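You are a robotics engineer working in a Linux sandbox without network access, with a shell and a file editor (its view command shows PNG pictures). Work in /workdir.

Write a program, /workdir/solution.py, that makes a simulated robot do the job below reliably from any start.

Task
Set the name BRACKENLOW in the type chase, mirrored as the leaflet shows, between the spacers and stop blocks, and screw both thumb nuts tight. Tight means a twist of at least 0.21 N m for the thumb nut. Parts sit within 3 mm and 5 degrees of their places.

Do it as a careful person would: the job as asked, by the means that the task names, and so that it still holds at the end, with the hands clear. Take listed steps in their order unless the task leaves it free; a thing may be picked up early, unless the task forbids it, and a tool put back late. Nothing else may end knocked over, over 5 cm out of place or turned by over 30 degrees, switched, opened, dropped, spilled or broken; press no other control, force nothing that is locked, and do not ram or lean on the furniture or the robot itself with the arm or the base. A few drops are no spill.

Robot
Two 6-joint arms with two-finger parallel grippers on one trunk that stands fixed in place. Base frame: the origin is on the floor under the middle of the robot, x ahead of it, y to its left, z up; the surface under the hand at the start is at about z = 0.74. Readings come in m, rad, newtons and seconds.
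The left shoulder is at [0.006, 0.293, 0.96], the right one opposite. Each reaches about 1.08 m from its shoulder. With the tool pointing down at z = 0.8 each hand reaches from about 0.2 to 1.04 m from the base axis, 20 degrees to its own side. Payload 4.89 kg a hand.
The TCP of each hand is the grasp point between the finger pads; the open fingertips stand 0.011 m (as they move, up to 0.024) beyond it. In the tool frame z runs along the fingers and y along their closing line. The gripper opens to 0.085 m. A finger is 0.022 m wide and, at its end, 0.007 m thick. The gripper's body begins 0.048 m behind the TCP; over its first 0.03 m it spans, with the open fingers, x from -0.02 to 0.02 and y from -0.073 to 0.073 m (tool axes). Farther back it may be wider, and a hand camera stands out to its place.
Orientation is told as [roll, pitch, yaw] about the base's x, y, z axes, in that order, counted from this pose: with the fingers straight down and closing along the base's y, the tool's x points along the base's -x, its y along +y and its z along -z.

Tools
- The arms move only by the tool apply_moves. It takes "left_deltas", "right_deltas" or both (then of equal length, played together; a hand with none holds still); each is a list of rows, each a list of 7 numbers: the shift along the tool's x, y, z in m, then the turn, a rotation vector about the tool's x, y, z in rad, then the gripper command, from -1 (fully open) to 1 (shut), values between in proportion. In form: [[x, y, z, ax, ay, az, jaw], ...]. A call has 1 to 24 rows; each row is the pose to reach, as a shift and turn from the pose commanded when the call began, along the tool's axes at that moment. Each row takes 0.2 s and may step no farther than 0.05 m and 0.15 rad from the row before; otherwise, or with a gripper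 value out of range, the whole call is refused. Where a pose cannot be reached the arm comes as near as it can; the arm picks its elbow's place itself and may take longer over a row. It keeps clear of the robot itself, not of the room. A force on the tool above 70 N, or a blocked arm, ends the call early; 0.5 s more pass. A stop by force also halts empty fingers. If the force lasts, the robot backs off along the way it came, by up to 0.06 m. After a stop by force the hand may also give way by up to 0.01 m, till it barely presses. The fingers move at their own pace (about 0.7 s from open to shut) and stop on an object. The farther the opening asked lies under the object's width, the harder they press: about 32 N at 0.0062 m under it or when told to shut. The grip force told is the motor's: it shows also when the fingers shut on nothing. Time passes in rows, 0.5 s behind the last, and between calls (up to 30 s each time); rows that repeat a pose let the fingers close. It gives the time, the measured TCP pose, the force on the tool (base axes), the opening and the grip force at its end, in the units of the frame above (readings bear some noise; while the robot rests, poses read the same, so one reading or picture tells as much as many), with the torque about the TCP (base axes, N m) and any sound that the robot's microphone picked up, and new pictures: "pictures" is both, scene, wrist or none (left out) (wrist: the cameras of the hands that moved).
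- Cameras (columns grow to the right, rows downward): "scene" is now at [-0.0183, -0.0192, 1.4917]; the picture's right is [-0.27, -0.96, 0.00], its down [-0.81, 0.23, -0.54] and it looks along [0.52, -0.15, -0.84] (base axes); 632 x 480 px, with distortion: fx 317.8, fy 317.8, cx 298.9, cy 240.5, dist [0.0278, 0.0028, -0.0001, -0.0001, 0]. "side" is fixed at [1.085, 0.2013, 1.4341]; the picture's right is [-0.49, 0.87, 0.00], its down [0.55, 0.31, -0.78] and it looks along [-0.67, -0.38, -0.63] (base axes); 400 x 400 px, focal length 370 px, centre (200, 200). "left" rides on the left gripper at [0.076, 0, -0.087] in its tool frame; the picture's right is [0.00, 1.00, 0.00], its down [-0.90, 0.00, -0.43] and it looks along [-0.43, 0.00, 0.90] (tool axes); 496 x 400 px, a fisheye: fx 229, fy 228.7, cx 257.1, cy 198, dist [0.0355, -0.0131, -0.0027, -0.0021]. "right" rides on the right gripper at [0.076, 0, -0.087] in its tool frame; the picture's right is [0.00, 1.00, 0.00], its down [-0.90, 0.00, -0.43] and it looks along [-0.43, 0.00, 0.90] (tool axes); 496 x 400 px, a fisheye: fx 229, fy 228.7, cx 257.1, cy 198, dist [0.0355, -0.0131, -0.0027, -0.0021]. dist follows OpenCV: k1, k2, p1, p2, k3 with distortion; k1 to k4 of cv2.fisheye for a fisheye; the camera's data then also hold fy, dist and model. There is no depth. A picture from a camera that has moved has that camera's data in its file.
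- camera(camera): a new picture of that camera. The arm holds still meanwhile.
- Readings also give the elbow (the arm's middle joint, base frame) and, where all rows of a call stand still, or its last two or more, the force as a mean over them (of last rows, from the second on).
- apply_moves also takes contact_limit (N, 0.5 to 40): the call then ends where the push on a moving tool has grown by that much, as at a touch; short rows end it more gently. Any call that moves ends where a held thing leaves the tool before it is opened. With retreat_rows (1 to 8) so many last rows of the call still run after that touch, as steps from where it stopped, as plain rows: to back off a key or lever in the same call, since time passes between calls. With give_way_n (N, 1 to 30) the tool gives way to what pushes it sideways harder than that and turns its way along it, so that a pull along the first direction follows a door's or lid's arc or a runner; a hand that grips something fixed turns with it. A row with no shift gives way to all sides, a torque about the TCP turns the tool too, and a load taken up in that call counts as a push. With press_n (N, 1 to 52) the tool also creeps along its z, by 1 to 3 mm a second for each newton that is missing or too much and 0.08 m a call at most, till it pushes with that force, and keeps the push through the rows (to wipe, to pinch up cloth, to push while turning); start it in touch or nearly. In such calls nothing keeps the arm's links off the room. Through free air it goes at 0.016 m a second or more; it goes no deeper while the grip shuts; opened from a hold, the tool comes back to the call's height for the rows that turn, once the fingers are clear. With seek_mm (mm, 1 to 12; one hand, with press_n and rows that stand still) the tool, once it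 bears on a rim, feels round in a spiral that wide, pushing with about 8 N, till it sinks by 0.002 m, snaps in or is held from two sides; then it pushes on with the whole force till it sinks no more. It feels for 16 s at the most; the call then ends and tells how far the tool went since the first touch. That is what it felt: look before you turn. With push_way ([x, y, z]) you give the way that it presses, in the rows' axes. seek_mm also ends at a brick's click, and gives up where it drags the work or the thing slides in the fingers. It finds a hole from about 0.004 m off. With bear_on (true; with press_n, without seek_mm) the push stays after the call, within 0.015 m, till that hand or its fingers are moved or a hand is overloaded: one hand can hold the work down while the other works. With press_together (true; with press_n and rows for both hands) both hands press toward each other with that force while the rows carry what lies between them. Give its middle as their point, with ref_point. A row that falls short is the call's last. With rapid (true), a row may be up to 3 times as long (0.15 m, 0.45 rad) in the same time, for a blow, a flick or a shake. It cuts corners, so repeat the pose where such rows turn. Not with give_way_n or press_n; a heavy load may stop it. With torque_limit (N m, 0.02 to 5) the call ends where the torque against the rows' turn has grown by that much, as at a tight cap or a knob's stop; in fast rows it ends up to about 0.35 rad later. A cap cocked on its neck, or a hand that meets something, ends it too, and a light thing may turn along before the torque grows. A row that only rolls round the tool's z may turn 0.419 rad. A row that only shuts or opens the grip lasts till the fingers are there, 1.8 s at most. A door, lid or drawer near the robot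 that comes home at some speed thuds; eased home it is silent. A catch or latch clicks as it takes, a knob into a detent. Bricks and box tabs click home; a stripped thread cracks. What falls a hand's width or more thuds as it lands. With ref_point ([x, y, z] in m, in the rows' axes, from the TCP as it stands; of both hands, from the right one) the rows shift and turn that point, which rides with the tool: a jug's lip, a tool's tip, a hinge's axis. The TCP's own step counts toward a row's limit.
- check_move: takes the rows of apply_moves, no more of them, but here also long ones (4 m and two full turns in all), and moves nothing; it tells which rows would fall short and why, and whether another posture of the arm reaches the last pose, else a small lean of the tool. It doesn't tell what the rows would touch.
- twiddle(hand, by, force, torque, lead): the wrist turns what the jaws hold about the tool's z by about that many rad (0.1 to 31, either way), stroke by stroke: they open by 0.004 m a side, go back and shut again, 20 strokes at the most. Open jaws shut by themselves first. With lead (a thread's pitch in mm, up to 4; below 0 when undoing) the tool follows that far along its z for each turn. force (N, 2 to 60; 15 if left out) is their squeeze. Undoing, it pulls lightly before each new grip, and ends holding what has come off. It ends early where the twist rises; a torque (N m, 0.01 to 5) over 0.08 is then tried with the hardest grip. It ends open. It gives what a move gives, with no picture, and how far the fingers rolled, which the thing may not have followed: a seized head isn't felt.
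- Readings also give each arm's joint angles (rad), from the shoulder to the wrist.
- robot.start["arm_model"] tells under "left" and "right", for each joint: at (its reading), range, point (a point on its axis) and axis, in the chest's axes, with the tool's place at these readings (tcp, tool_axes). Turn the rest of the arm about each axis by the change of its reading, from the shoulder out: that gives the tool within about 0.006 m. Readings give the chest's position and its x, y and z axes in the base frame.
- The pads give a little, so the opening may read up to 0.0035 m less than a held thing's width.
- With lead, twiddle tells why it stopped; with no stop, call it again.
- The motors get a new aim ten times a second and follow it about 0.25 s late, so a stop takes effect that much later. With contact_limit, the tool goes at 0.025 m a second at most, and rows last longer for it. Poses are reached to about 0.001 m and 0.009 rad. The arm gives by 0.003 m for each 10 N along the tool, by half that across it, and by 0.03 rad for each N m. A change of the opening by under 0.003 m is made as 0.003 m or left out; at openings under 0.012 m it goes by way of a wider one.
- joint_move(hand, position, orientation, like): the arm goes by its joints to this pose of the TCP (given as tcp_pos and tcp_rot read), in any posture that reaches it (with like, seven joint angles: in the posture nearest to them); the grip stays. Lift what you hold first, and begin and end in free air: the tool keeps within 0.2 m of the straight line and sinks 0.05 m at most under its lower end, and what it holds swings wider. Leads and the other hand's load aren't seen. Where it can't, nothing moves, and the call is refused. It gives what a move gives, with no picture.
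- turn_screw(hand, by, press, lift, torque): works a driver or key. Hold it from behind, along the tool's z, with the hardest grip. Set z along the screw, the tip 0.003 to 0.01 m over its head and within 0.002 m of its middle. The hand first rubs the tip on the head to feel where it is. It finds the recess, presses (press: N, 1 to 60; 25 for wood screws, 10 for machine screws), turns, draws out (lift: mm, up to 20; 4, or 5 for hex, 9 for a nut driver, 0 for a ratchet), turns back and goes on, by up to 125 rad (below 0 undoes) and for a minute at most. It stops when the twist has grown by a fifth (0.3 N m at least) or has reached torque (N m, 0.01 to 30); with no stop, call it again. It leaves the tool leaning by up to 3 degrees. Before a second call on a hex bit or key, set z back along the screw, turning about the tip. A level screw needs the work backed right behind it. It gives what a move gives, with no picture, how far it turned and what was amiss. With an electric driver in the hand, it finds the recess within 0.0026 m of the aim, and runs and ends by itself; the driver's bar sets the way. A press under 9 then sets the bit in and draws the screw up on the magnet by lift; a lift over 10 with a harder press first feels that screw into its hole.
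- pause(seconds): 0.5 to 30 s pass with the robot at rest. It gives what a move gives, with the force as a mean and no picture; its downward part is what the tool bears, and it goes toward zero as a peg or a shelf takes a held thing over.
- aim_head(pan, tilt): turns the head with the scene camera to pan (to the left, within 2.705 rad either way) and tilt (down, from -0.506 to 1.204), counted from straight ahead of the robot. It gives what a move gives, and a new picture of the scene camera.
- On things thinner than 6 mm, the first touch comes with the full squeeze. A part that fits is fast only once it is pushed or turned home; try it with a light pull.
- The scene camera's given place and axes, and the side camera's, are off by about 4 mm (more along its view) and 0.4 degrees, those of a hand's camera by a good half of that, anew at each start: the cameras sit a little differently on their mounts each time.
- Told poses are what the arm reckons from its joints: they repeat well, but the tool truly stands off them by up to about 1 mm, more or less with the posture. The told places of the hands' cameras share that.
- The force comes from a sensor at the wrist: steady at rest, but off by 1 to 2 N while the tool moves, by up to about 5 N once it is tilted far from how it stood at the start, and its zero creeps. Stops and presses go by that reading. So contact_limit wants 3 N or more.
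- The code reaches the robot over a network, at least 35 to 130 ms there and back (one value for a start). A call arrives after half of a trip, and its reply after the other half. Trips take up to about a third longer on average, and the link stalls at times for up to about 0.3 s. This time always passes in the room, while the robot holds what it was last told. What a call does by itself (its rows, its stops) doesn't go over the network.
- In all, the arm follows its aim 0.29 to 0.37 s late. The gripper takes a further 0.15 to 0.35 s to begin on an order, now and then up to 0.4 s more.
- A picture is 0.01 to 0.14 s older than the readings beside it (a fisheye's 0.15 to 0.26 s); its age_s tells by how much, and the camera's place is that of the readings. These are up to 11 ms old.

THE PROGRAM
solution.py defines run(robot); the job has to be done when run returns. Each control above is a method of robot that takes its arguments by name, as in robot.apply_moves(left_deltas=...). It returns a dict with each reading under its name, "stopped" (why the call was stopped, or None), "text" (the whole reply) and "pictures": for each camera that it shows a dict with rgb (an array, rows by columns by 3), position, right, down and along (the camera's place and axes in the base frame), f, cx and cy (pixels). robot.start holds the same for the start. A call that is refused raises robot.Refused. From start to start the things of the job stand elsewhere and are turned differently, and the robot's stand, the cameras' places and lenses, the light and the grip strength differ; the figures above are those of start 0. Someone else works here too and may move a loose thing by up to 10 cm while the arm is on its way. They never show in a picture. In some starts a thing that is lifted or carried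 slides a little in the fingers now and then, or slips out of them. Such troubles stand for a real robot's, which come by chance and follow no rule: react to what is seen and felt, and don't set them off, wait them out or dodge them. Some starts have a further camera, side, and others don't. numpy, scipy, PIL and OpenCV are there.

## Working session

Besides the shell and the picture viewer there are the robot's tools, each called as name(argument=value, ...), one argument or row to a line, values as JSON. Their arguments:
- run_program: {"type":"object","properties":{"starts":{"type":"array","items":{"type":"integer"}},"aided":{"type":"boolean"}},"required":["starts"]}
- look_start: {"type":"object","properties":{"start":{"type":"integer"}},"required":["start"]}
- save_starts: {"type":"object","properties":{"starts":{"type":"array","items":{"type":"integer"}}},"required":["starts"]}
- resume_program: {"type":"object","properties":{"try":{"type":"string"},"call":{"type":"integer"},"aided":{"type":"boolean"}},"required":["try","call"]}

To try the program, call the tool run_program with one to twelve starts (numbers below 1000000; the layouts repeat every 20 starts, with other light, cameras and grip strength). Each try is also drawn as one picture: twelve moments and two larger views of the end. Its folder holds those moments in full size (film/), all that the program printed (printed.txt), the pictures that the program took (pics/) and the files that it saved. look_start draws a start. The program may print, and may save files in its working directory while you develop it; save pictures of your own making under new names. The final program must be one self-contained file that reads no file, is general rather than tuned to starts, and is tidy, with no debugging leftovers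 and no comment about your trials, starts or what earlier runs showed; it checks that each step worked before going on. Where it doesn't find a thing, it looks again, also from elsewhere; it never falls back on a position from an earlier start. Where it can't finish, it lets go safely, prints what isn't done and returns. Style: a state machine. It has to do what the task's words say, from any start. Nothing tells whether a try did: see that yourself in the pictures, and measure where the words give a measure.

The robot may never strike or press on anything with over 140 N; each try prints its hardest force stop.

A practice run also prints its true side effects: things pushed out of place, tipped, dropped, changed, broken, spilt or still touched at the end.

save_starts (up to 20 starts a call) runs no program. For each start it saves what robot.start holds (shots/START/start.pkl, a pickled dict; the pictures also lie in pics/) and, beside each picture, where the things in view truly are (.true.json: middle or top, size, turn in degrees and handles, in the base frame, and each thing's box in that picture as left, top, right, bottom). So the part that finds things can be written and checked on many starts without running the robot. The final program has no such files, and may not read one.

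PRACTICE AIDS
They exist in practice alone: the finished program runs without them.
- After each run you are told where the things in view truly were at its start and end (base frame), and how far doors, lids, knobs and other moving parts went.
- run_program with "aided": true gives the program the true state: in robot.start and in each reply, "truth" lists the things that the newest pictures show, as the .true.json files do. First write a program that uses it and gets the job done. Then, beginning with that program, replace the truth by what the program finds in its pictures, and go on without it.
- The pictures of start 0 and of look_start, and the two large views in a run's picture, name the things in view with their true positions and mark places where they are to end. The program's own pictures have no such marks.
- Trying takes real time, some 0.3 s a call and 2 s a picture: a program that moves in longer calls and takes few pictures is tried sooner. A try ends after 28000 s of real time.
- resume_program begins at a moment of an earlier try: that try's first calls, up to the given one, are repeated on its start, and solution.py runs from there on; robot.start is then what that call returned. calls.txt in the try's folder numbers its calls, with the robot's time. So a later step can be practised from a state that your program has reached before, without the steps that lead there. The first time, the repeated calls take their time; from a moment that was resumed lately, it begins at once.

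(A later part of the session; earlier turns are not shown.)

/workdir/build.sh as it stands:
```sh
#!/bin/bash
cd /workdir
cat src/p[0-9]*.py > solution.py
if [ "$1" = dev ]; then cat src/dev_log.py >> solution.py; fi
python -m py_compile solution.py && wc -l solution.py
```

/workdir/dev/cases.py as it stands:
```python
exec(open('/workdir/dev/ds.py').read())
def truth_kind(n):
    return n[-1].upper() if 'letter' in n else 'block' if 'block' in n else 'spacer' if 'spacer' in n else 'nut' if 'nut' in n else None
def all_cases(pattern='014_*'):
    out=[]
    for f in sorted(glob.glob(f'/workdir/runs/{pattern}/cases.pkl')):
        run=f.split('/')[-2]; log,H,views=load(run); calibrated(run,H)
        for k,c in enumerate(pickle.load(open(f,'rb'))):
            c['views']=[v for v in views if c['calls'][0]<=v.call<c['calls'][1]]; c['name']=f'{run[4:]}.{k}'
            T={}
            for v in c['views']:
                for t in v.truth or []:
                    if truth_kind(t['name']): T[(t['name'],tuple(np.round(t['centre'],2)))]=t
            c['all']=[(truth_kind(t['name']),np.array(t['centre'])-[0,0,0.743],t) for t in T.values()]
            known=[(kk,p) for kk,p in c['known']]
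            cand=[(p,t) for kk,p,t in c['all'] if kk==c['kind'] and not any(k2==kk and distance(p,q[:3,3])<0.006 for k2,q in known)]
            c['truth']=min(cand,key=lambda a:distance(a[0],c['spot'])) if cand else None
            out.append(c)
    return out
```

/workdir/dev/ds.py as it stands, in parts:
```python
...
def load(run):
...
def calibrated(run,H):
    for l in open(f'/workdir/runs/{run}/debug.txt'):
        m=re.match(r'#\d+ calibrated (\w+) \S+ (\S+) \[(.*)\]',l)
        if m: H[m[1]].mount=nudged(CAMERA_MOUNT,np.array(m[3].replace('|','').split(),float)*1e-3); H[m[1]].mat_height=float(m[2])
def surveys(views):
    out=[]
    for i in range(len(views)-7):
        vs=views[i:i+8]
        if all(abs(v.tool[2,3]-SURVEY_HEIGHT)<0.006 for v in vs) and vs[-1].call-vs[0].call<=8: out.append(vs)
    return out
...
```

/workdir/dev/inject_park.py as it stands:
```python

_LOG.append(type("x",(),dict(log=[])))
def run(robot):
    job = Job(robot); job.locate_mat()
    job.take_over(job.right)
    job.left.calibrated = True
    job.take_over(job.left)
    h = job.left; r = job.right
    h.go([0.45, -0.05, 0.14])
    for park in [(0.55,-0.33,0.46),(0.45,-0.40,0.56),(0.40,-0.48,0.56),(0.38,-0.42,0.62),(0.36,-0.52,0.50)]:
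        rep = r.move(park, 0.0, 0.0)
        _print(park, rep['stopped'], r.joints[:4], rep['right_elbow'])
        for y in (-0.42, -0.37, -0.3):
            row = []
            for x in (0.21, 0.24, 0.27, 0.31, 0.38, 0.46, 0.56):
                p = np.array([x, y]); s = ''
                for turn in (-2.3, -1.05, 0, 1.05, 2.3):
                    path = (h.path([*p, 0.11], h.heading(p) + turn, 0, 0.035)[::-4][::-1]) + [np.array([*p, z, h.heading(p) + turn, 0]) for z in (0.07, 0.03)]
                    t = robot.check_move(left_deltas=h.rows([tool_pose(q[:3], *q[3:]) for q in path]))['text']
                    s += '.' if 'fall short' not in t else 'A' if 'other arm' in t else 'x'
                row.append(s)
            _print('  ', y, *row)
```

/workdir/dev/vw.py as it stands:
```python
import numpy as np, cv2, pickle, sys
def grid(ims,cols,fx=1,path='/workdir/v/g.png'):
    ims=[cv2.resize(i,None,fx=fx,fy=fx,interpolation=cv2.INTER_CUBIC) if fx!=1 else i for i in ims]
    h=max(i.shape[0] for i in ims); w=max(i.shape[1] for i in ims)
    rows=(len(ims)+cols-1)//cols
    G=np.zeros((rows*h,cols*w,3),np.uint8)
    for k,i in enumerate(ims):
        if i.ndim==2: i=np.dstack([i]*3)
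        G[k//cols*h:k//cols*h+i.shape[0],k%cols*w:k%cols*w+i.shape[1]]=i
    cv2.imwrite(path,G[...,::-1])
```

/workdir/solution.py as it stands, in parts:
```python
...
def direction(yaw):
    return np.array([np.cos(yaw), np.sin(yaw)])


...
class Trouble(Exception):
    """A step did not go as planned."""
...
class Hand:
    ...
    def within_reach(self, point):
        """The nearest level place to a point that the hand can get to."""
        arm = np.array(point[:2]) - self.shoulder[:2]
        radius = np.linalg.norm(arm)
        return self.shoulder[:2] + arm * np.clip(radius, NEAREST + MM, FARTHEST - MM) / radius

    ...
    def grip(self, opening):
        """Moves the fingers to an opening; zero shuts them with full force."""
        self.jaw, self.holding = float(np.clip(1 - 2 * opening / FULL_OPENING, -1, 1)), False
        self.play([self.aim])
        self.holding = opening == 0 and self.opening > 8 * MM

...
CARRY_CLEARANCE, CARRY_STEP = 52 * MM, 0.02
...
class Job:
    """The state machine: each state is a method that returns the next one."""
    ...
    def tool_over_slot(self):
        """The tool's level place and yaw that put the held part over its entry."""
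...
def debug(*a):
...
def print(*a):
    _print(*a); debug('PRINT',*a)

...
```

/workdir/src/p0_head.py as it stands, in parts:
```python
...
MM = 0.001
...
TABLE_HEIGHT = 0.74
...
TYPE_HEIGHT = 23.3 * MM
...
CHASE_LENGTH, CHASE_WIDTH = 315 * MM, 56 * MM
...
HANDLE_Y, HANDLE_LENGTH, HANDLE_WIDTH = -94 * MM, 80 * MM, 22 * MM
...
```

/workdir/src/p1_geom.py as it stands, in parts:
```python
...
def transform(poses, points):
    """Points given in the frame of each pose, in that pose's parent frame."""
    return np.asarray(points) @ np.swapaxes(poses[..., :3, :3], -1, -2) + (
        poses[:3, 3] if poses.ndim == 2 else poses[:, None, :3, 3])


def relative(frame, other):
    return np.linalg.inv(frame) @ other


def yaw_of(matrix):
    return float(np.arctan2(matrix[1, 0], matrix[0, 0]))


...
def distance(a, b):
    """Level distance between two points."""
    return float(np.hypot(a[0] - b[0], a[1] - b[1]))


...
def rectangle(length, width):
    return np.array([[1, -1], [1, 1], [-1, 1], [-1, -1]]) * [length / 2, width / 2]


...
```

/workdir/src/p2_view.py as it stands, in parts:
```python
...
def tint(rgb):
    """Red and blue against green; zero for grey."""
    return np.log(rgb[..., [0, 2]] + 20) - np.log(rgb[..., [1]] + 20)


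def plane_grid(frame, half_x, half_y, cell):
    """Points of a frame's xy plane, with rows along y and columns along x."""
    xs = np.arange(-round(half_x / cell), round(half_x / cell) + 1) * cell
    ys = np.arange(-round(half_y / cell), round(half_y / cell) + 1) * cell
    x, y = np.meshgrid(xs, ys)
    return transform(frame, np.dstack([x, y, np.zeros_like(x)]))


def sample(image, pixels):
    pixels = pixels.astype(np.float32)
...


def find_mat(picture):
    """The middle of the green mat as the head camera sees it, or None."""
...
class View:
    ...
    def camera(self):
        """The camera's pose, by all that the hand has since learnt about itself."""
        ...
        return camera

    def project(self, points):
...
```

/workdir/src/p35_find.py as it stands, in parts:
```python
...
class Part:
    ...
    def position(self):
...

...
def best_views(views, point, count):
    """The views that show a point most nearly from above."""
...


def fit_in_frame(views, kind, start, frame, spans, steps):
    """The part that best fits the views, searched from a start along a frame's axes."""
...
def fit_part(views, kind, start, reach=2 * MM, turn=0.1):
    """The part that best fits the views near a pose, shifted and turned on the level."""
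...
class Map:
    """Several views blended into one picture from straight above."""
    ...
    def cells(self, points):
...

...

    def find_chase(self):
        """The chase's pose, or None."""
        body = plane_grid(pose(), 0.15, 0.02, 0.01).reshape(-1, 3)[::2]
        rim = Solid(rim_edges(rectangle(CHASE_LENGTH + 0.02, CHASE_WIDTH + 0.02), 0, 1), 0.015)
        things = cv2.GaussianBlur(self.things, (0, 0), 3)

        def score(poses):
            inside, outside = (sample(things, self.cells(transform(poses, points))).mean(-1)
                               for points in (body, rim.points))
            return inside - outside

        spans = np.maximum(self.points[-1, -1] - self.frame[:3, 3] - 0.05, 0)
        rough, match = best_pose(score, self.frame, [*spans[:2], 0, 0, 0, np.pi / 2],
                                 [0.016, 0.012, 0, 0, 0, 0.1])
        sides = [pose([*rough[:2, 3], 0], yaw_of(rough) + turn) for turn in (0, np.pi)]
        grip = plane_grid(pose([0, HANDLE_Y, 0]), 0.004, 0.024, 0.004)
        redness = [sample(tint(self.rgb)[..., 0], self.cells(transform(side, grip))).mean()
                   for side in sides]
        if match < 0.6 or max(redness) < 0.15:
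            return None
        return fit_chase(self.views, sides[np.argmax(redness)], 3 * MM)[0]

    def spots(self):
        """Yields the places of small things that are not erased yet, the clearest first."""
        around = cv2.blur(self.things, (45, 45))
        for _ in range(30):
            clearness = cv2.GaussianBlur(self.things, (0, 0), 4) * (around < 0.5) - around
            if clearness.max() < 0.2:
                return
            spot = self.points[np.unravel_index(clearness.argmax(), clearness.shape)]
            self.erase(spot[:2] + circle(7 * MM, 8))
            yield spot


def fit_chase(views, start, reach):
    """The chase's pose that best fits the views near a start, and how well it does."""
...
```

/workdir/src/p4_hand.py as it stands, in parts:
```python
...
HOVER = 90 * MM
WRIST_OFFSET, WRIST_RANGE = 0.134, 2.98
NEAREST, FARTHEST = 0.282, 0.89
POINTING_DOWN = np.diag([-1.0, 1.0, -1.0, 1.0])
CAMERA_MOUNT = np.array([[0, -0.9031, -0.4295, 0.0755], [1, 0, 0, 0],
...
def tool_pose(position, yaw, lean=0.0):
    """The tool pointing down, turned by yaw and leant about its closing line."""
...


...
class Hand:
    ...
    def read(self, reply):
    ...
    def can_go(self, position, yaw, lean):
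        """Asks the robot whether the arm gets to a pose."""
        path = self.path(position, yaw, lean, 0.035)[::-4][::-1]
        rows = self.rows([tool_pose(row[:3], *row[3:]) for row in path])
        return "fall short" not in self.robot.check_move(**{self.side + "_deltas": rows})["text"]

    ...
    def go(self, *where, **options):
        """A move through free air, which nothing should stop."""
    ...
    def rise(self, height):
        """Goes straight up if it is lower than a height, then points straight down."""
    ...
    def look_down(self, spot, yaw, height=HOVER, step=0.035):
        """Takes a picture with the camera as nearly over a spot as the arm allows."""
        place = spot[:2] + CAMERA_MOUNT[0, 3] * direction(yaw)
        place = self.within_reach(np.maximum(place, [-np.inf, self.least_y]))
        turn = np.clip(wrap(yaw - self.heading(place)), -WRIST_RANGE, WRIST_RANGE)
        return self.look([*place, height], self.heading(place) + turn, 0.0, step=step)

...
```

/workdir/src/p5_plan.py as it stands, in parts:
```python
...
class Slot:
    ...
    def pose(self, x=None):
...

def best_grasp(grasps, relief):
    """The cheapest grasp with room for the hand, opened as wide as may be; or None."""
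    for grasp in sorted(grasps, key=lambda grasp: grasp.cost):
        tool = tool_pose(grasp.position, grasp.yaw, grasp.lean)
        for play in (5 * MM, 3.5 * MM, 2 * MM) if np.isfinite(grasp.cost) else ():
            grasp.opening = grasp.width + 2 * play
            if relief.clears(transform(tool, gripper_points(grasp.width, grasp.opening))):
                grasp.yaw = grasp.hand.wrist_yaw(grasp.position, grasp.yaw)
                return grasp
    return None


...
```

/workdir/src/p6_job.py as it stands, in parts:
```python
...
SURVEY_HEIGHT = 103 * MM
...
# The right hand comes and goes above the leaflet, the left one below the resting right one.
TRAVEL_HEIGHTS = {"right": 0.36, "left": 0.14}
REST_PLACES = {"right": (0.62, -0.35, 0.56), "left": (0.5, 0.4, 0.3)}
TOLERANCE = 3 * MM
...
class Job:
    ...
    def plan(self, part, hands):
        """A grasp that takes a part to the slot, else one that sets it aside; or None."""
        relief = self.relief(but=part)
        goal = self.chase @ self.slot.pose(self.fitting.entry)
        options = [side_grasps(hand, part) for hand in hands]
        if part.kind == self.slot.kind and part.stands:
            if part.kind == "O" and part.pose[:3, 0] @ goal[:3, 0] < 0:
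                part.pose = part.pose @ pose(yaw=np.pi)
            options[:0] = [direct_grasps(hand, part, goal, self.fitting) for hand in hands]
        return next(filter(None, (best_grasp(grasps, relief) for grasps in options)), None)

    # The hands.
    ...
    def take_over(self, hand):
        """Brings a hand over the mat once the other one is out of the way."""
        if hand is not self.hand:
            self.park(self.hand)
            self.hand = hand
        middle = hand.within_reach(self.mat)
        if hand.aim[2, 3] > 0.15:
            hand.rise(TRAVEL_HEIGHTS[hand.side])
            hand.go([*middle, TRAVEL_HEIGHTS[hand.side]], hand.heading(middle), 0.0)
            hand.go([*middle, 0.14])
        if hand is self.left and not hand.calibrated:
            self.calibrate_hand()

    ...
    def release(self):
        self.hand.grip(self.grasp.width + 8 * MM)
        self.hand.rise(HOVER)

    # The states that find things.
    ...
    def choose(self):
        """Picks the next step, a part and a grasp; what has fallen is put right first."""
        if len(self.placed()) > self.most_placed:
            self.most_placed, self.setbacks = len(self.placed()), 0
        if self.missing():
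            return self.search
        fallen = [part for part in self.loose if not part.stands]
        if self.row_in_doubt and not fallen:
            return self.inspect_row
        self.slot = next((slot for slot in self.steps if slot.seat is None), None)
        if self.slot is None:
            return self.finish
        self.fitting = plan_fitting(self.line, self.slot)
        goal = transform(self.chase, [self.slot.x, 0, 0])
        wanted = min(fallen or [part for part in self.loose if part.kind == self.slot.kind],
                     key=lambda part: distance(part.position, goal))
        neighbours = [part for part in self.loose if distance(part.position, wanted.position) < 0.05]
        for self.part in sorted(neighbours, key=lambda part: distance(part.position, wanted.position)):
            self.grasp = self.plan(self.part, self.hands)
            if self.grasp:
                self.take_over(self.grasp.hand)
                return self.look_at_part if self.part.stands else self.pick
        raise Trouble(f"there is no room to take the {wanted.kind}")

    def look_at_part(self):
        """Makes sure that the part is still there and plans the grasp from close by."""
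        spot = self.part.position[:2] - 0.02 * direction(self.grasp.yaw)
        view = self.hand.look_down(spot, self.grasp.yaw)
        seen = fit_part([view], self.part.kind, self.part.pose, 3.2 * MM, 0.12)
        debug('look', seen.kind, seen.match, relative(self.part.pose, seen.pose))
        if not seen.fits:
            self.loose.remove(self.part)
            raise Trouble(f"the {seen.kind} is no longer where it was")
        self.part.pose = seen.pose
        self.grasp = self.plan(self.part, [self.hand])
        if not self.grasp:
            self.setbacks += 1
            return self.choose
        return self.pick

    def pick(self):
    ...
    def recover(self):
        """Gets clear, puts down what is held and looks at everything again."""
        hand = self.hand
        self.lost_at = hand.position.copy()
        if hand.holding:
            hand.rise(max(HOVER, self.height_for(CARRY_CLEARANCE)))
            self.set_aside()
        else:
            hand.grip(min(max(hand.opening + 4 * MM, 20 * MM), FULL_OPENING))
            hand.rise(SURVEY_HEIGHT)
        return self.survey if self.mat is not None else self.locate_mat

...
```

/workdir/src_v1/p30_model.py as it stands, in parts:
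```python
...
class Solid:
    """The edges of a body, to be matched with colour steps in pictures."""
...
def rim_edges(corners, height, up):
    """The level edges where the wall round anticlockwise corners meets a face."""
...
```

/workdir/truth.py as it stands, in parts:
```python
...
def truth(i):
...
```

run_program(
  starts=[3],
  aided=true,
)

```text
start 3: the program ran to its end; ended at 60 s after 539 calls; force stops 0; side effects: none; picture: runs/020_start3/film.png
truly, at the start (base frame, m): type chase middle [0.441, -0.338, 0.765], turned 179.0 degrees; brass letter w middle [0.361, -0.206, 0.755], turned -144.0 degrees; brass letter o middle [0.578, -0.19, 0.755], turned -155.0 degrees; brass letter l middle [0.577, -0.143, 0.755], turned -176.0 degrees; brass letter n middle [0.362, -0.131, 0.755], turned 171.0 degrees; brass letter e middle [0.315, -0.19, 0.755], turned -177.0 degrees; brass letter k middle [0.635, -0.266, 0.755], turned -154.0 degrees; brass letter c middle [0.62, -0.145, 0.755], turned -178.0 degrees; brass letter a middle [0.264, -0.187, 0.755], turned 170.0 degrees; brass letter r middle [0.526, -0.131, 0.755], turned -38.0 degrees; brass letter b middle [0.535, -0.224, 0.755], turned -176.0 degrees; silver spacer middle [0.494, -0.196, 0.753], turned 98.0 degrees; black stop block middle [0.512, -0.345, 0.755], turned -150.0 degrees; silver spacer middle [0.45, -0.205, 0.753], turned -166.0 degrees; black stop block middle [0.393, -0.33, 0.755], turned 150.0 degrees; thumb nut middle [0.652, -0.34, 0.75], turned 131.0 degrees
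truly, at the end (base frame, m): type chase middle [0.441, -0.338, 0.765], turned 179.0 degrees; brass letter w middle [0.361, -0.206, 0.755], turned -144.0 degrees; brass letter o middle [0.578, -0.19, 0.755], turned -155.0 degrees; brass letter l middle [0.577, -0.143, 0.755], turned -176.0 degrees; brass letter n middle [0.362, -0.131, 0.755], turned 171.0 degrees; brass letter e middle [0.315, -0.19, 0.755], turned -177.0 degrees; brass letter k middle [0.635, -0.266, 0.755], turned -154.0 degrees; brass letter c middle [0.62, -0.145, 0.755], turned -178.0 degrees; brass letter a middle [0.264, -0.187, 0.755], turned 170.0 degrees; brass letter r middle [0.526, -0.131, 0.755], turned -38.0 degrees; brass letter b middle [0.535, -0.224, 0.755], turned -176.0 degrees; silver spacer middle [0.494, -0.196, 0.753], turned 98.0 degrees; black stop block middle [0.512, -0.345, 0.755], turned -150.0 degrees; silver spacer middle [0.45, -0.205, 0.753], turned -166.0 degrees; black stop block middle [0.393, -0.33, 0.755], turned 150.0 degrees; thumb nut middle [0.652, -0.34, 0.75], turned 131.0 degrees
(0.55, -0.33, 0.46) None [-0.091, -0.017, 0.0, 1.44] [0.053, -0.4121, 1.3849]
   -0.42 AAxAA ...A. ..... ..... ..... xxxxx xxxxx
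   -0.37 AAAAA ..... ..... ..... ..... ..... xxxxx
   -0.3 AAAAA ...A. ..... ..... ..... ..... .....
(0.45, -0.4, 0.56) None [-0.3, -0.208, 0.0, 1.34] [-0.022, -0.3869, 1.3757]
   -0.42 AAAAA AAAAA ..... ..... ..... xxxxx xxxxx
   -0.37 AAAAA AAAAA ..... ..... ..... ..... xxxxx
   -0.3 AAAAA AAAAA ...A. ..... ..... ..... .....
(0.4, -0.48, 0.56) None [-0.574, -0.311, 0.0, 1.412] [-0.046, -0.343, 1.365]
   -0.42 AAAAA AAAAA AAAAA ..... ..... xxxxx xxxxx
   -0.37 AAAAA AAAAA AAAAA ..... ..... ..... xxxxx
   -0.3 AAAAA AAAAA AAAAA ...A. ..... ..... .....
(0.38, -0.42, 0.62) None [-0.428, -0.293, 0.0, 1.218] [-0.0491, -0.363, 1.367]
   -0.42 AAAAA AAAAA AAAAA ..... ..... xxxxx xxxxx
   -0.37 AAAAA AAAAA AAAAA ..... ..... ..... xxxxx
   -0.3 AAAAA AAAAA ...A. ..... ..... ..... .....
(0.36, -0.52, 0.5) None [-0.757, -0.436, 0.0, 1.649] [-0.066, -0.291, 1.3449]
   -0.42 AAAAA AAAAA AAAAA AAAAA ..... xxxxx xxxxx
   -0.37 AAAAA AAAAA AAAAA ...A. ..... ..... xxxxx
   -0.3 AAAAA AAAAA AAAAA ...A. ..... ..... .....
```

```bash
cd /workdir; sed -i 's/for park in \[.*\]:/for park in [(0.52,-0.31,0.58),(0.48,-0.27,0.62),(0.5,-0.2,0.64),(0.42,-0.24,0.68)]:/; s/for y in (-0.42, -0.37, -0.3):/for y in (-0.42, -0.37, -0.28, -0.15):/; s/\[\*p, 0.11\]/[*p, 0.14]/' dev/inject_park.py; ./build.sh dev; cat dev/inject_park.py >> solution.py; python - <<'E'
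import pickle,glob,re
for f in sorted(glob.glob('runs/01[79]*/debug.txt')):
    l=[x for x in open(f) if ' found ' in x]
    m=re.findall(r"\('nut', \[(0\.[23]\d*), (\S+)\]\)",l[0]); print(f[5:16],m,end='; ')
E
```

```text
1732 solution.py
017_start20 [('0.247', '-0.219')]; 017_start23 [('0.249', '-0.379')]; 017_start28 [('0.247', '-0.388')]; 017_start33 [('0.264', '-0.279')]; 017_start35 [('0.244', '-0.296')]; 017_start36 [('0.25', '-0.284')]; 017_start37 [('0.249', '-0.273')]; 017_start39 [('0.247', '-0.219')]; 019_start21 [('0.247', '-0.298')]; 019_start22 [('0.272', '-0.302')]; 019_start24 [('0.225', '-0.282')]; 019_start25 [('0.255', '-0.289')]; 019_start26 [('0.25', '-0.325')]; 019_start27 [('0.252', '-0.272')]; 019_start29 [('0.246', '-0.238')]; 019_start30 [('0.255', '-0.267')]; 019_start31 [('0.257', '-0.297')]; 019_start43 [('0.25', '-0.376')]; 
```

run_program(
  starts=[3],
  aided=true,
)

```text
start 3: the program ran to its end; ended at 59 s after 573 calls; force stops 0; side effects: none; picture: runs/021_start3/film.png
truly, at the start (base frame, m): type chase middle [0.441, -0.338, 0.765], turned 179.0 degrees; brass letter w middle [0.361, -0.206, 0.755], turned -144.0 degrees; brass letter o middle [0.578, -0.19, 0.755], turned -155.0 degrees; brass letter l middle [0.577, -0.143, 0.755], turned -176.0 degrees; brass letter n middle [0.362, -0.131, 0.755], turned 171.0 degrees; brass letter e middle [0.315, -0.19, 0.755], turned -177.0 degrees; brass letter k middle [0.635, -0.266, 0.755], turned -154.0 degrees; brass letter c middle [0.62, -0.145, 0.755], turned -178.0 degrees; brass letter a middle [0.264, -0.187, 0.755], turned 170.0 degrees; brass letter r middle [0.526, -0.131, 0.755], turned -38.0 degrees; brass letter b middle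 [0.535, -0.224, 0.755], turned -176.0 degrees; silver spacer middle [0.494, -0.196, 0.753], turned 98.0 degrees; black stop block middle [0.512, -0.345, 0.755], turned -150.0 degrees; silver spacer middle [0.45, -0.205, 0.753], turned -166.0 degrees; black stop block middle [0.393, -0.33, 0.755], turned 150.0 degrees; thumb nut middle [0.652, -0.34, 0.75], turned 131.0 degrees
truly, at the end (base frame, m): type chase middle [0.441, -0.338, 0.765], turned 179.0 degrees; brass letter w middle [0.361, -0.206, 0.755], turned -144.0 degrees; brass letter o middle [0.578, -0.19, 0.755], turned -155.0 degrees; brass letter l middle [0.577, -0.143, 0.755], turned -176.0 degrees; brass letter n middle [0.362, -0.131, 0.755], turned 171.0 degrees; brass letter e middle [0.315, -0.19, 0.755], turned -177.0 degrees; brass letter k middle [0.635, -0.266, 0.755], turned -154.0 degrees; brass letter c middle [0.62, -0.145, 0.755], turned -178.0 degrees; brass letter a middle [0.264, -0.187, 0.755], turned 170.0 degrees; brass letter r middle [0.526, -0.131, 0.755], turned -38.0 degrees; brass letter b middle [0.535, -0.224, 0.755], turned -176.0 degrees; silver spacer middle [0.494, -0.196, 0.753], turned 98.0 degrees; black stop block middle [0.512, -0.345, 0.755], turned -150.0 degrees; silver spacer middle [0.45, -0.205, 0.753], turned -166.0 degrees; black stop block middle [0.393, -0.33, 0.755], turned 150.0 degrees; thumb nut middle [0.652, -0.34, 0.75], turned 131.0 degrees
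(0.52, -0.31, 0.58) None [-0.052, 0.005, 0.0, 1.098] [0.063, -0.413, 1.385]
   -0.42 AAAAA ...A. ..... ..... ..... xxxxx xxxxx
   -0.37 AAAAA ..... ..... ..... ..... ..... xxxxx
   -0.28 .xAAA ...A. ..... ..... ..... ..... .....
   -0.15 .xx.x ..... ..... ..... ..... ..... .....
(0.48, -0.27, 0.62) None [0.04, -0.005, 0.0, 0.991] [0.0578, -0.4129, 1.3851]
   -0.42 AxAAx ...A. ..... ..... ..... xxxxx xxxxx
   -0.37 AxxAx ..... ..... ..... ..... ..... xxxxx
   -0.28 .xxAx ..... ..... ..... ..... ..... .....
   -0.15 .xx.x ..... ..... ..... ..... ..... .....
(0.5, -0.2, 0.64) None [0.19, 0.15, 0.0, 0.757] [0.121, -0.401, 1.3799]
   -0.42 .xAAx ...A. ..... ..... ..... xxxxx xxxxx
   -0.37 .xxAx ..... ..... ..... ..... ..... xxxxx
   -0.28 .xxAx ..... ..... ..... ..... ..... .....
   -0.15 .xx.x ..... ..... ..... ..... ..... .....
(0.42, -0.24, 0.68) None [0.124, 0.002, 0.0, 0.785] [0.0599, -0.4129, 1.385]
   -0.42 .xAAx ...A. ..... ..... ..... xxxxx xxxxx
   -0.37 .xxAx ..... ..... ..... ..... ..... xxxxx
   -0.28 .xxAx ..... ..... ..... ..... ..... .....
   -0.15 .xx.x ..... ..... ..... ..... ..... .....
```

```bash
cd /workdir; python - <<'E'
def sub(path, old, new):
    s=open(path).read(); assert s.count(old)==1,(path,old,s.count(old)); open(path,'w').write(s.replace(old,new))
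H='src/p4_hand.py'; J='src/p6_job.py'; P='src/p5_plan.py'
sub(J,'''TRAVEL_HEIGHTS = {"right": 0.36, "left": 0.14}
REST_PLACES = {"right": (0.62, -0.35, 0.56), "left": (0.5, 0.4, 0.3)}''','''TRAVEL_HEIGHTS = {"right": 0.36, "left": HOVER}
REST_PLACES = {"right": (0.48, -0.27, 0.62), "left": (0.5, 0.4, 0.3)}''')
sub(J,'''            hand.go([*middle, 0.14])
''','''            hand.go([*middle, HOVER])
''')
sub(J,'''            hand.rise(SURVEY_HEIGHT)
''','''            hand.rise(HOVER)
''')
sub(H,'''NEAREST, FARTHEST = 0.282, 0.89
''','''NEAREST, FARTHEST, CLEAR_OF_TRUNK = 0.282, 0.89, 0.27
''')
sub(H,'np.maximum(place, [-np.inf, self.least_y])','np.maximum(place, [CLEAR_OF_TRUNK, self.least_y])')
sub(H,'''        """Asks the robot whether the arm gets to a pose."""
        path = self.path(position, yaw, lean, 0.035)[::-4][::-1]
        rows = self.rows([tool_pose(row[:3], *row[3:]) for row in path])
''','''        """Asks the robot whether the arm gets over a pose and then down to it."""
        over = self.path([*position[:2], self.aim[2, 3]], yaw, lean, 0.035)[::-3][::-1]
        rows = self.rows([tool_pose(row[:3], *row[3:]) for row in [*over, [*position, yaw, lean]]])
''')
sub(P,'''def best_grasp(grasps, relief):
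    """The cheapest grasp with room for the hand, opened as wide as may be; or None."""
''','''def roomy_grasps(grasps, relief):
    """Yields the grasps with room for the hand, the cheapest first, opened as wide as may be."""
''')
sub(P,'''                return grasp
    return None
''','''                yield grasp
                break
''')
sub(J,'''        """A grasp that takes a part to the slot, else one that sets it aside; or None."""
''','''        """Yields grasps that take a part to the slot, then those that set it aside."""
''')
sub(J,'''        return next(filter(None, (best_grasp(grasps, relief) for grasps in options)), None)
''','''        for grasps in options:
            yield from roomy_grasps(grasps, relief)
''')
sub(J,'''            self.grasp = self.plan(self.part, self.hands)
''','''            self.grasp = next(self.plan(self.part, self.hands), None)
''')
sub(J,'''                return self.look_at_part if self.part.stands else self.pick
''','''                return self.look_at_part if self.part.stands else self.plan_grasp
''')
sub(J,'''        """Makes sure that the part is still there and plans the grasp from close by."""
''','''        """Makes sure that the part is still there and measures it from close by."""
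''')
sub(J,'''        self.grasp = self.plan(self.part, [self.hand])
        if not self.grasp:
            self.setbacks += 1
            return self.choose
        return self.pick
''','''        return self.plan_grasp

    def plan_grasp(self):
        """Settles on the best grasp that the working arm really gets to."""
        for self.grasp in itertools.islice(self.plan(self.part, [self.hand]), 60):
            if self.hand.can_go(self.grasp.position, self.grasp.yaw, self.grasp.lean):
                return self.pick
        self.setbacks += 1
        return self.choose
''')
E
./build.sh dev; cat dev/ds.py; cat dev/t17.py | head -40
```

```text
1737 solution.py
import pickle,sys,numpy as np,cv2,glob,time
sys.path.insert(0,'/workdir'); sys.path.insert(0,'/workdir/dev')
from vw import grid
from truth import truth
import os; os.chdir('/workdir')
for f in sorted(glob.glob('/workdir/src/p[0-9]*.py')): exec(compile(open(f).read(),f,'exec'))
class FakeRobot:
    def __init__(s,start): s.start=start
def load(run):
    log=pickle.load(open(f'/workdir/runs/{run}/log.pkl','rb'))
    rb=FakeRobot(log[0]['reply']); H={s:Hand(rb,s) for s in ('right','left')}
    views=[]
    for i,e in enumerate(log[1:],1):
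        r=e['reply']
        for s in H:
            if s in r.get('pictures',{}):
                H[s].read(r); v=View(r['pictures'][s],H[s]); v.call=i; v.raw=r['pictures'][s]['rgb']; v.truth=r.get('truth'); views.append(v)
    return log,H,views
import re
def calibrated(run,H):
    for l in open(f'/workdir/runs/{run}/debug.txt'):
        m=re.match(r'#\d+ calibrated (\w+) \S+ (\S+) \[(.*)\]',l)
        if m: H[m[1]].mount=nudged(CAMERA_MOUNT,np.array(m[3].replace('|','').split(),float)*1e-3); H[m[1]].mat_height=float(m[2])
def surveys(views):
    out=[]
    for i in range(len(views)-7):
        vs=views[i:i+8]
        if all(abs(v.tool[2,3]-SURVEY_HEIGHT)<0.006 for v in vs) and vs[-1].call-vs[0].call<=8: out.append(vs)
    return out
def draw(v,parts,fx=2,colour=(255,0,0)):
    im=cv2.resize(v.raw,None,fx=fx,fy=fx,interpolation=cv2.INTER_CUBIC)
    for part in parts:
        for p in v.project(transform(part.pose,SOLIDS[part.kind].points)):
            if np.abs(p).max()<2000: cv2.circle(im,tuple(np.int32(p*fx+(fx-1)/2+0.5)),1,colour,-1)
    return im
exec(open('/workdir/dev/cases.py').read())
def debug(*a): pass
for i in range(20):
    st=pickle.load(open(f'shots/{i}/start.pkl','rb')); job=Job(FakeRobot(st))
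    job.mat=find_mat(st['pictures']['scene']); T=truth(i); out=[]
    for t in T:
        c=np.array(t['centre'])
        if t['name']=='type chase':
            y=np.radians(t['yaw']+180); job.chase=pose([*(c[:2]+0.053*direction(y+np.pi/2)),0],y)
        elif truth_kind(t['name']):
            k=truth_kind(t['name']); job.loose.append(Part(k,pose([*c[:2],SIZES[k][2]/2],np.radians(t['yaw']))))
    if sum(p.kind=='nut' for p in job.loose)<2: job.loose.append(Part('nut',pose([*(job.mat+[-0.18,-0.11]),0.0075])))
    t0=time.process_time()
    for slot in job.steps:
        job.slot=slot; job.fitting=plan_fitting(job.line,slot); goal=transform(job.chase,[slot.x,0,0])
        ps=[p for p in job.loose if p.kind==slot.kind]
        if not ps: out.append(slot.kind+'?'); slot.seat=slot.pose(); continue
        part=min(ps,key=lambda p:distance(p.position,goal)); g=job.plan(part,job.hands)
        if g is None: out.append(slot.kind+':NONE')
        elif not g.direct or g.hand.side=='left' or g.opening-g.width<0.009:
            out.append(f"{slot.kind}:{g.hand.side[0]}{'' if g.direct else ' side c%.1f l%.1f'%(g.cost,g.lean)} p{(g.opening-g.width)*500:.1f}")
            if not g.direct:
                held=squeezed(relative(tool_pose(g.position,g.yaw,g.lean),part.pose)); g.hand.position=g.position
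                r=next(resting_poses(g,part.kind,held,job.relief(but=part),job.hands),None); out[-1]+=f' ->{r and r[0][:2].round(2)}'
        job.loose.remove(part); slot.seat=slot.pose()
    print(i,job.mat.round(3),' | '.join(out),f'{time.process_time()-t0:.1f}s')
```

```bash
cd /workdir; sed -i 's/g=job.plan(part,job.hands)/g=next(job.plan(part,job.hands),None)/' dev/t17.py; cat > dev/t20.py <<'E'
exec(open('/workdir/dev/ds.py').read())
def debug(*a): pass
run=sys.argv[1]
log,H,views=load(run); calibrated(run,H)
for v in views: v.mat_height=TABLE_HEIGHT
mat=find_mat(log[0]['reply']['pictures']['scene']); print(mat)
S=surveys(views); print([s[0].call for s in S])
m=Map(S[0],mat)
th=np.dstack([m.things*255]*3)
cv2.imwrite('v/map.png',np.hstack([m.rgb,th]).clip(0,255).astype(np.uint8)[::-1,:,::-1])
import inspect
src=open('src/p35_find.py').read()
_bp=best_pose
def best_pose(*a,**k):
    r=_bp(*a,**k); print('bp',r[0][:2,3].round(3),round(yaw_of(r[0]),3),round(r[1],3)); return r
for s in S[:7]:
    m=Map(s,mat); print(m.find_chase() is not None)
E
python dev/t20.py 019_start22
```

```text
[ 0.446  -0.1615]
[6, 30, 40, 50, 60, 70, 80]
bp [ 0.493 -0.177] 0.057 0.843
False
bp [ 0.494 -0.177] 0.056 0.84
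False
bp [ 0.494 -0.177] 0.054 0.845
False
bp [ 0.493 -0.177] 0.054 0.84
False
bp [ 0.494 -0.177] 0.056 0.838
False
bp [ 0.494 -0.177] 0.056 0.844
False
bp [ 0.493 -0.177] 0.056 0.837
False
```

View /workdir/v/map.png

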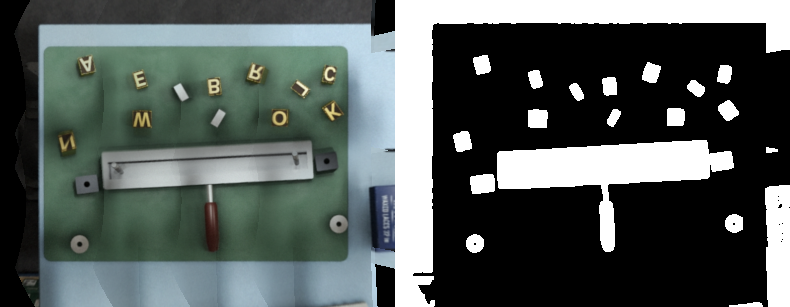

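```bash
cd /workdir; python - <<'E'
P='src/p35_find.py'
s=open(P).read()
a=s.index('    def find_chase(self):'); b=s.index('    def spots(self):')
s=s[:a]+'''    def find_chase(self):
        """The chase's pose, found by its long body and its red handle; or None."""
        body = plane_grid(pose(), 0.15, 0.02, 0.01).reshape(-1, 3)[::2]
        around = Solid(rim_edges(rectangle(CHASE_LENGTH + 0.02, CHASE_WIDTH + 0.02), 0, 1), 0.015)
        handle = plane_grid(pose([0, HANDLE_Y, 0]), 0.008, 0.024, 0.008).reshape(-1, 3)
        things = cv2.GaussianBlur(self.things, (0, 0), 3)
        red = cv2.GaussianBlur(np.float32(tint(self.rgb)[..., 0] > 0.25), (0, 0), 3)

        def score(poses):
            filled, crowded, reddish = (
                sample(image, self.cells(transform(poses, points))).mean(-1)
                for image, points in ((things, body), (things, around.points), (red, handle)))
            return filled - crowded + reddish

        spans = self.points[-1, -1] - self.frame[:3, 3] - 0.05
        rough, match = best_pose(score, self.frame, [*spans[:2], 0, 0, 0, np.pi],
                                 [0.012, 0.012, 0, 0, 0, 0.1])
        debug('rough', match, rough)
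        if match < 1.15:
            return None
        return fit_chase(self.views, pose([*rough[:2, 3], 0], yaw_of(rough)), 4 * MM)[0]

'''+s[b:]
open(P,'w').write(s)
E
cat > dev/t20.py <<'E'
exec(open('/workdir/dev/ds.py').read())
R=[]
def debug(*a): R.append(a)
for run in sys.argv[1:]:
    run=os.path.basename(run)
    log,H,views=load(run)
    mat=find_mat(log[0]['reply']['pictures']['scene']); S=surveys(views); out=[]
    for k,s in enumerate(S[:1]+S[:1]+S[1:][-1:]):
        if k==1: calibrated(run,H)
        t=time.process_time(); c=Map(s,mat).find_chase(); _,m,r=R[-1]
        if c is None: out.append(f'NONE {m:.2f}'); continue
        d=relative(c,r); out.append(f'{m:.2f} d({d[0,3]*1e3:.1f},{d[1,3]*1e3:.1f},{yaw_of(d)*1e3:.0f})')
    print(run,c[:2,3].round(4),*out,f'{time.process_time()-t:.1f}s',flush=True); del log,views,S
E
python dev/t20.py runs/017_* runs/019_* runs/015_start{14,18}
```

```text
017_start20 [ 0.4466 -0.1843] 1.58 d(-0.1,0.4,3) 1.54 d(0.9,-0.1,-0) 1.60 d(-0.8,0.3,-2) 1.3s
017_start23 [ 0.4413 -0.284 ] 1.45 d(0.9,0.4,3) 1.40 d(0.7,-0.3,1) 1.45 d(0.7,0.2,1) 1.4s
017_start28 [ 0.4448 -0.2939] 1.54 d(-0.2,-0.1,5) 1.47 d(-0.7,0.0,2) 1.58 d(-0.2,-0.5,-4) 1.4s
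017_start33 [ 0.4526 -0.1956] 1.53 d(0.6,0.8,-1) 1.53 d(1.2,0.3,-1) 1.3s
017_start35 [ 0.4454 -0.1937] 1.55 d(-1.0,-1.3,-1) 1.43 d(0.8,-0.3,-1) 1.56 d(-0.6,-1.1,-3) 1.3s
017_start36 [ 0.4446 -0.1949] 1.52 d(0.3,0.6,0) 1.47 d(0.6,0.0,-2) 1.3s
017_start37 [ 0.4491 -0.1926] 1.49 d(0.5,-0.1,2) 1.44 d(0.2,-0.1,-5) 1.4s
017_start39 [ 0.4374 -0.1934] 1.54 d(-0.7,1.1,1) 1.48 d(0.1,0.2,6) 1.59 d(-0.7,-0.2,-4) 1.4s
019_start21 [ 0.4372 -0.1877] 1.58 d(0.4,1.8,-1) 1.48 d(-0.0,0.3,-3) 1.59 d(-0.6,-0.3,-2) 1.4s
019_start22 [ 0.4621 -0.1791] 1.50 d(0.5,0.7,1) 1.50 d(0.6,-0.4,3) 1.44 d(0.9,0.0,1) 1.3s
019_start24 [ 0.4266 -0.1984] 1.59 d(1.1,1.3,-2) 1.53 d(-0.7,0.2,-3) 1.3s
019_start25 [ 0.4504 -0.1928] 1.47 d(1.1,0.7,-2) 1.45 d(0.5,0.6,-2) 1.4s
019_start26 [ 0.4451 -0.2321] 1.58 d(-0.4,-1.0,4) 1.47 d(0.3,-0.4,-3) 1.4s
019_start27 [ 0.4406 -0.1919] 1.47 d(0.9,-0.2,-3) 1.51 d(0.8,0.1,-3) 1.3s
019_start29 [ 0.4386 -0.1865] 1.55 d(1.0,-0.6,-3) 1.47 d(1.7,-0.1,-4) 1.4s
019_start30 [ 0.4452 -0.1952] 1.45 d(0.7,0.2,1) 1.47 d(1.7,0.1,5) 1.60 d(-0.8,-0.5,-4) 1.3s
019_start31 [ 0.4448 -0.1945] 1.53 d(0.7,0.3,-2) 1.44 d(0.9,0.0,-2) 1.54 d(-0.3,-0.2,-2) 1.3s
019_start43 [ 0.4423 -0.2845] 1.47 d(-0.4,1.2,2) 1.43 d(-0.8,0.4,-4) 1.59 d(-0.3,0.3,-0) 1.3s
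015_start14 [ 0.4465 -0.1738] 1.51 d(1.5,-0.0,-0) 1.54 d(0.7,0.3,1) 1.3s
015_start18 [ 0.453  -0.1852] 1.58 d(-0.3,-0.5,2) 1.52 d(0.8,0.0,2) 1.47 d(-0.0,-0.9,0) 1.4s
```

```bash
cd /workdir; cat > dev/t21.py <<'E'
exec(open('/workdir/dev/ds.py').read())
def debug(*a): pass
data=[]
for run in sys.argv[1:]:
    run=os.path.basename(run); lay=int(run.split('start')[1])%20
    log,H,views=load(run); calibrated(run,H)
    t=[t for t in truth(lay) if t['name']=='brass letter o'][0]
    P=pose([*t['centre'][:2],TYPE_HEIGHT/2],np.radians(t['yaw'])); n=0
    for v in views:
        if v.hand.side!='right' or v.call>130: continue
        if v.call<20: v.mat_height=TABLE_HEIGHT
        if distance(v.camera[:3,3],P[:,3])>0.07 or not best_views([v],P[:3,3],1): continue
        s=fit_part([v],'O',P,2.4*MM,0.0)
        if s.match<0.85: continue
        s=fit_in_frame([v],'O',s.pose@pose(yaw=yaw_of(P)-yaw_of(s.pose)),s.pose,[MM,MM,0,0,0,0],[.3*MM,.3*MM,0,0,0,0])
        raw=v.raw.astype(np.float32); g=raw[...,0]-0.7*raw[...,2]; lum=raw.mean(-1)
        pts=plane_grid(s.pose@pose([0,0,TYPE_HEIGHT/2]),14*MM,14*MM,0.2*MM); px=v.project(pts).astype(np.float32)
        im=cv2.remap(lum,px[...,0],px[...,1],cv2.INTER_CUBIC)
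        data.append((run,lay,t['yaw'],relative(s.pose,v.camera)[:3,3],im)); n+=1
    print(run,n,end='; ',flush=True); del log,views
pickle.dump(data,open('v/o.pkl','wb'))
E
python dev/t21.py runs/017_* runs/019_* runs/015_start{1,14,18,4,5} runs/013_start{1,9}; python - <<'E'
import pickle,numpy as np,cv2
D=pickle.load(open('/workdir/v/o.pkl','rb'))
def nm(im): c=im[15:-15,15:-15]; return (im-c.mean())/c.std()
A=np.mean([nm(d[4]) for d in D if d[1] not in (1,9)],0); B=np.mean([nm(d[4]) for d in D if d[1] in (1,9)],0)
row=[A*60+128,(A-A[::-1,::-1])*250+128,B*60+128,(B-B[::-1,::-1])*250+128]
cv2.imwrite('/workdir/v/o.png',cv2.resize(np.hstack(row).clip(0,255).astype(np.uint8)[::-1],None,fx=2,fy=2))
print(len(D))
E
```

```text
017_start20 6; 017_start23 9; 017_start28 6; 017_start33 6; 017_start35 6; 017_start36 6; 017_start37 5; 017_start39 8; 019_start21 8; 019_start22 11; 019_start24 5; 019_start25 7; 019_start26 2; 019_start27 10; 019_start29 7; 019_start30 6; 019_start31 3; 019_start43 9; 015_start1 7; 015_start14 8; 015_start18 12; 015_start4 5; 015_start5 6; 013_start1 6; 013_start9 8; 172
```

View /workdir/v/o.png

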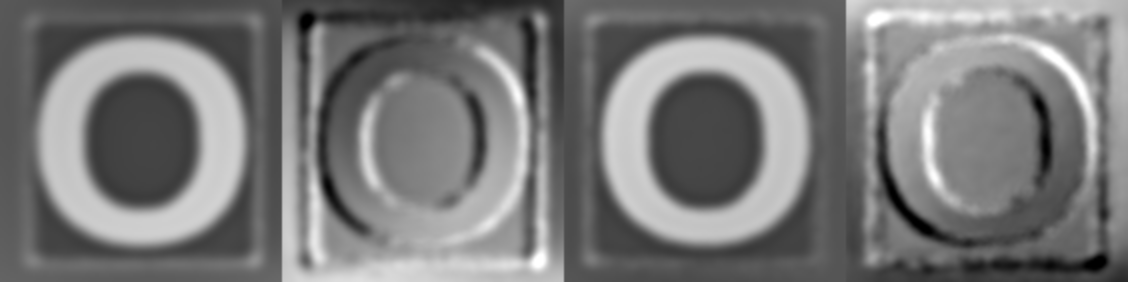

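```bash
cd /workdir; cat > dev/inject_drop.py <<'E'

# dev only: drops put in on purpose
_init = Job.__init__
def __init__(self, robot):
    _init(self, robot)
    self.rng = np.random.default_rng(int(abs(robot.start['pictures']['scene']['f']) * 1000) % 99991)
    self.armed = set(self.rng.choice(len(self.steps), 4, replace=False).tolist())
Job.__init__ = __init__
_carry = Job.carry
def carry(self):
    index = self.steps.index(self.slot)
    if index in self.armed:
        self.armed.discard(index); hand = self.hand
        place, yaw = self.tool_over_slot()
        goal = place + self.rng.uniform(0, 0.055) * direction(yaw)
        path = hand.path([*hand.within_reach(goal), hand.aim[2, 3]], yaw, 0.0, CARRY_STEP)[:23]
        share = self.rng.choice([0.6, 0.85, 1.0, 1.0])
        hand.go(path[int(share * (len(path) - 1))][:3], path[int(share * (len(path) - 1))][3], step=CARRY_STEP)
        hand.grip(hand.opening + 6 * MM)
        where = relative(self.chase, hand.tool)[:2, 3]
        raise Trouble(f'INJECT drop {self.part.kind} at {np.round(where * 1000)}')
    return _carry(self)
carry.__name__ = 'carry'
Job.carry = carry
E
./build.sh dev; cat dev/inject_drop.py >> solution.py
```

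```text
1737 solution.py
```

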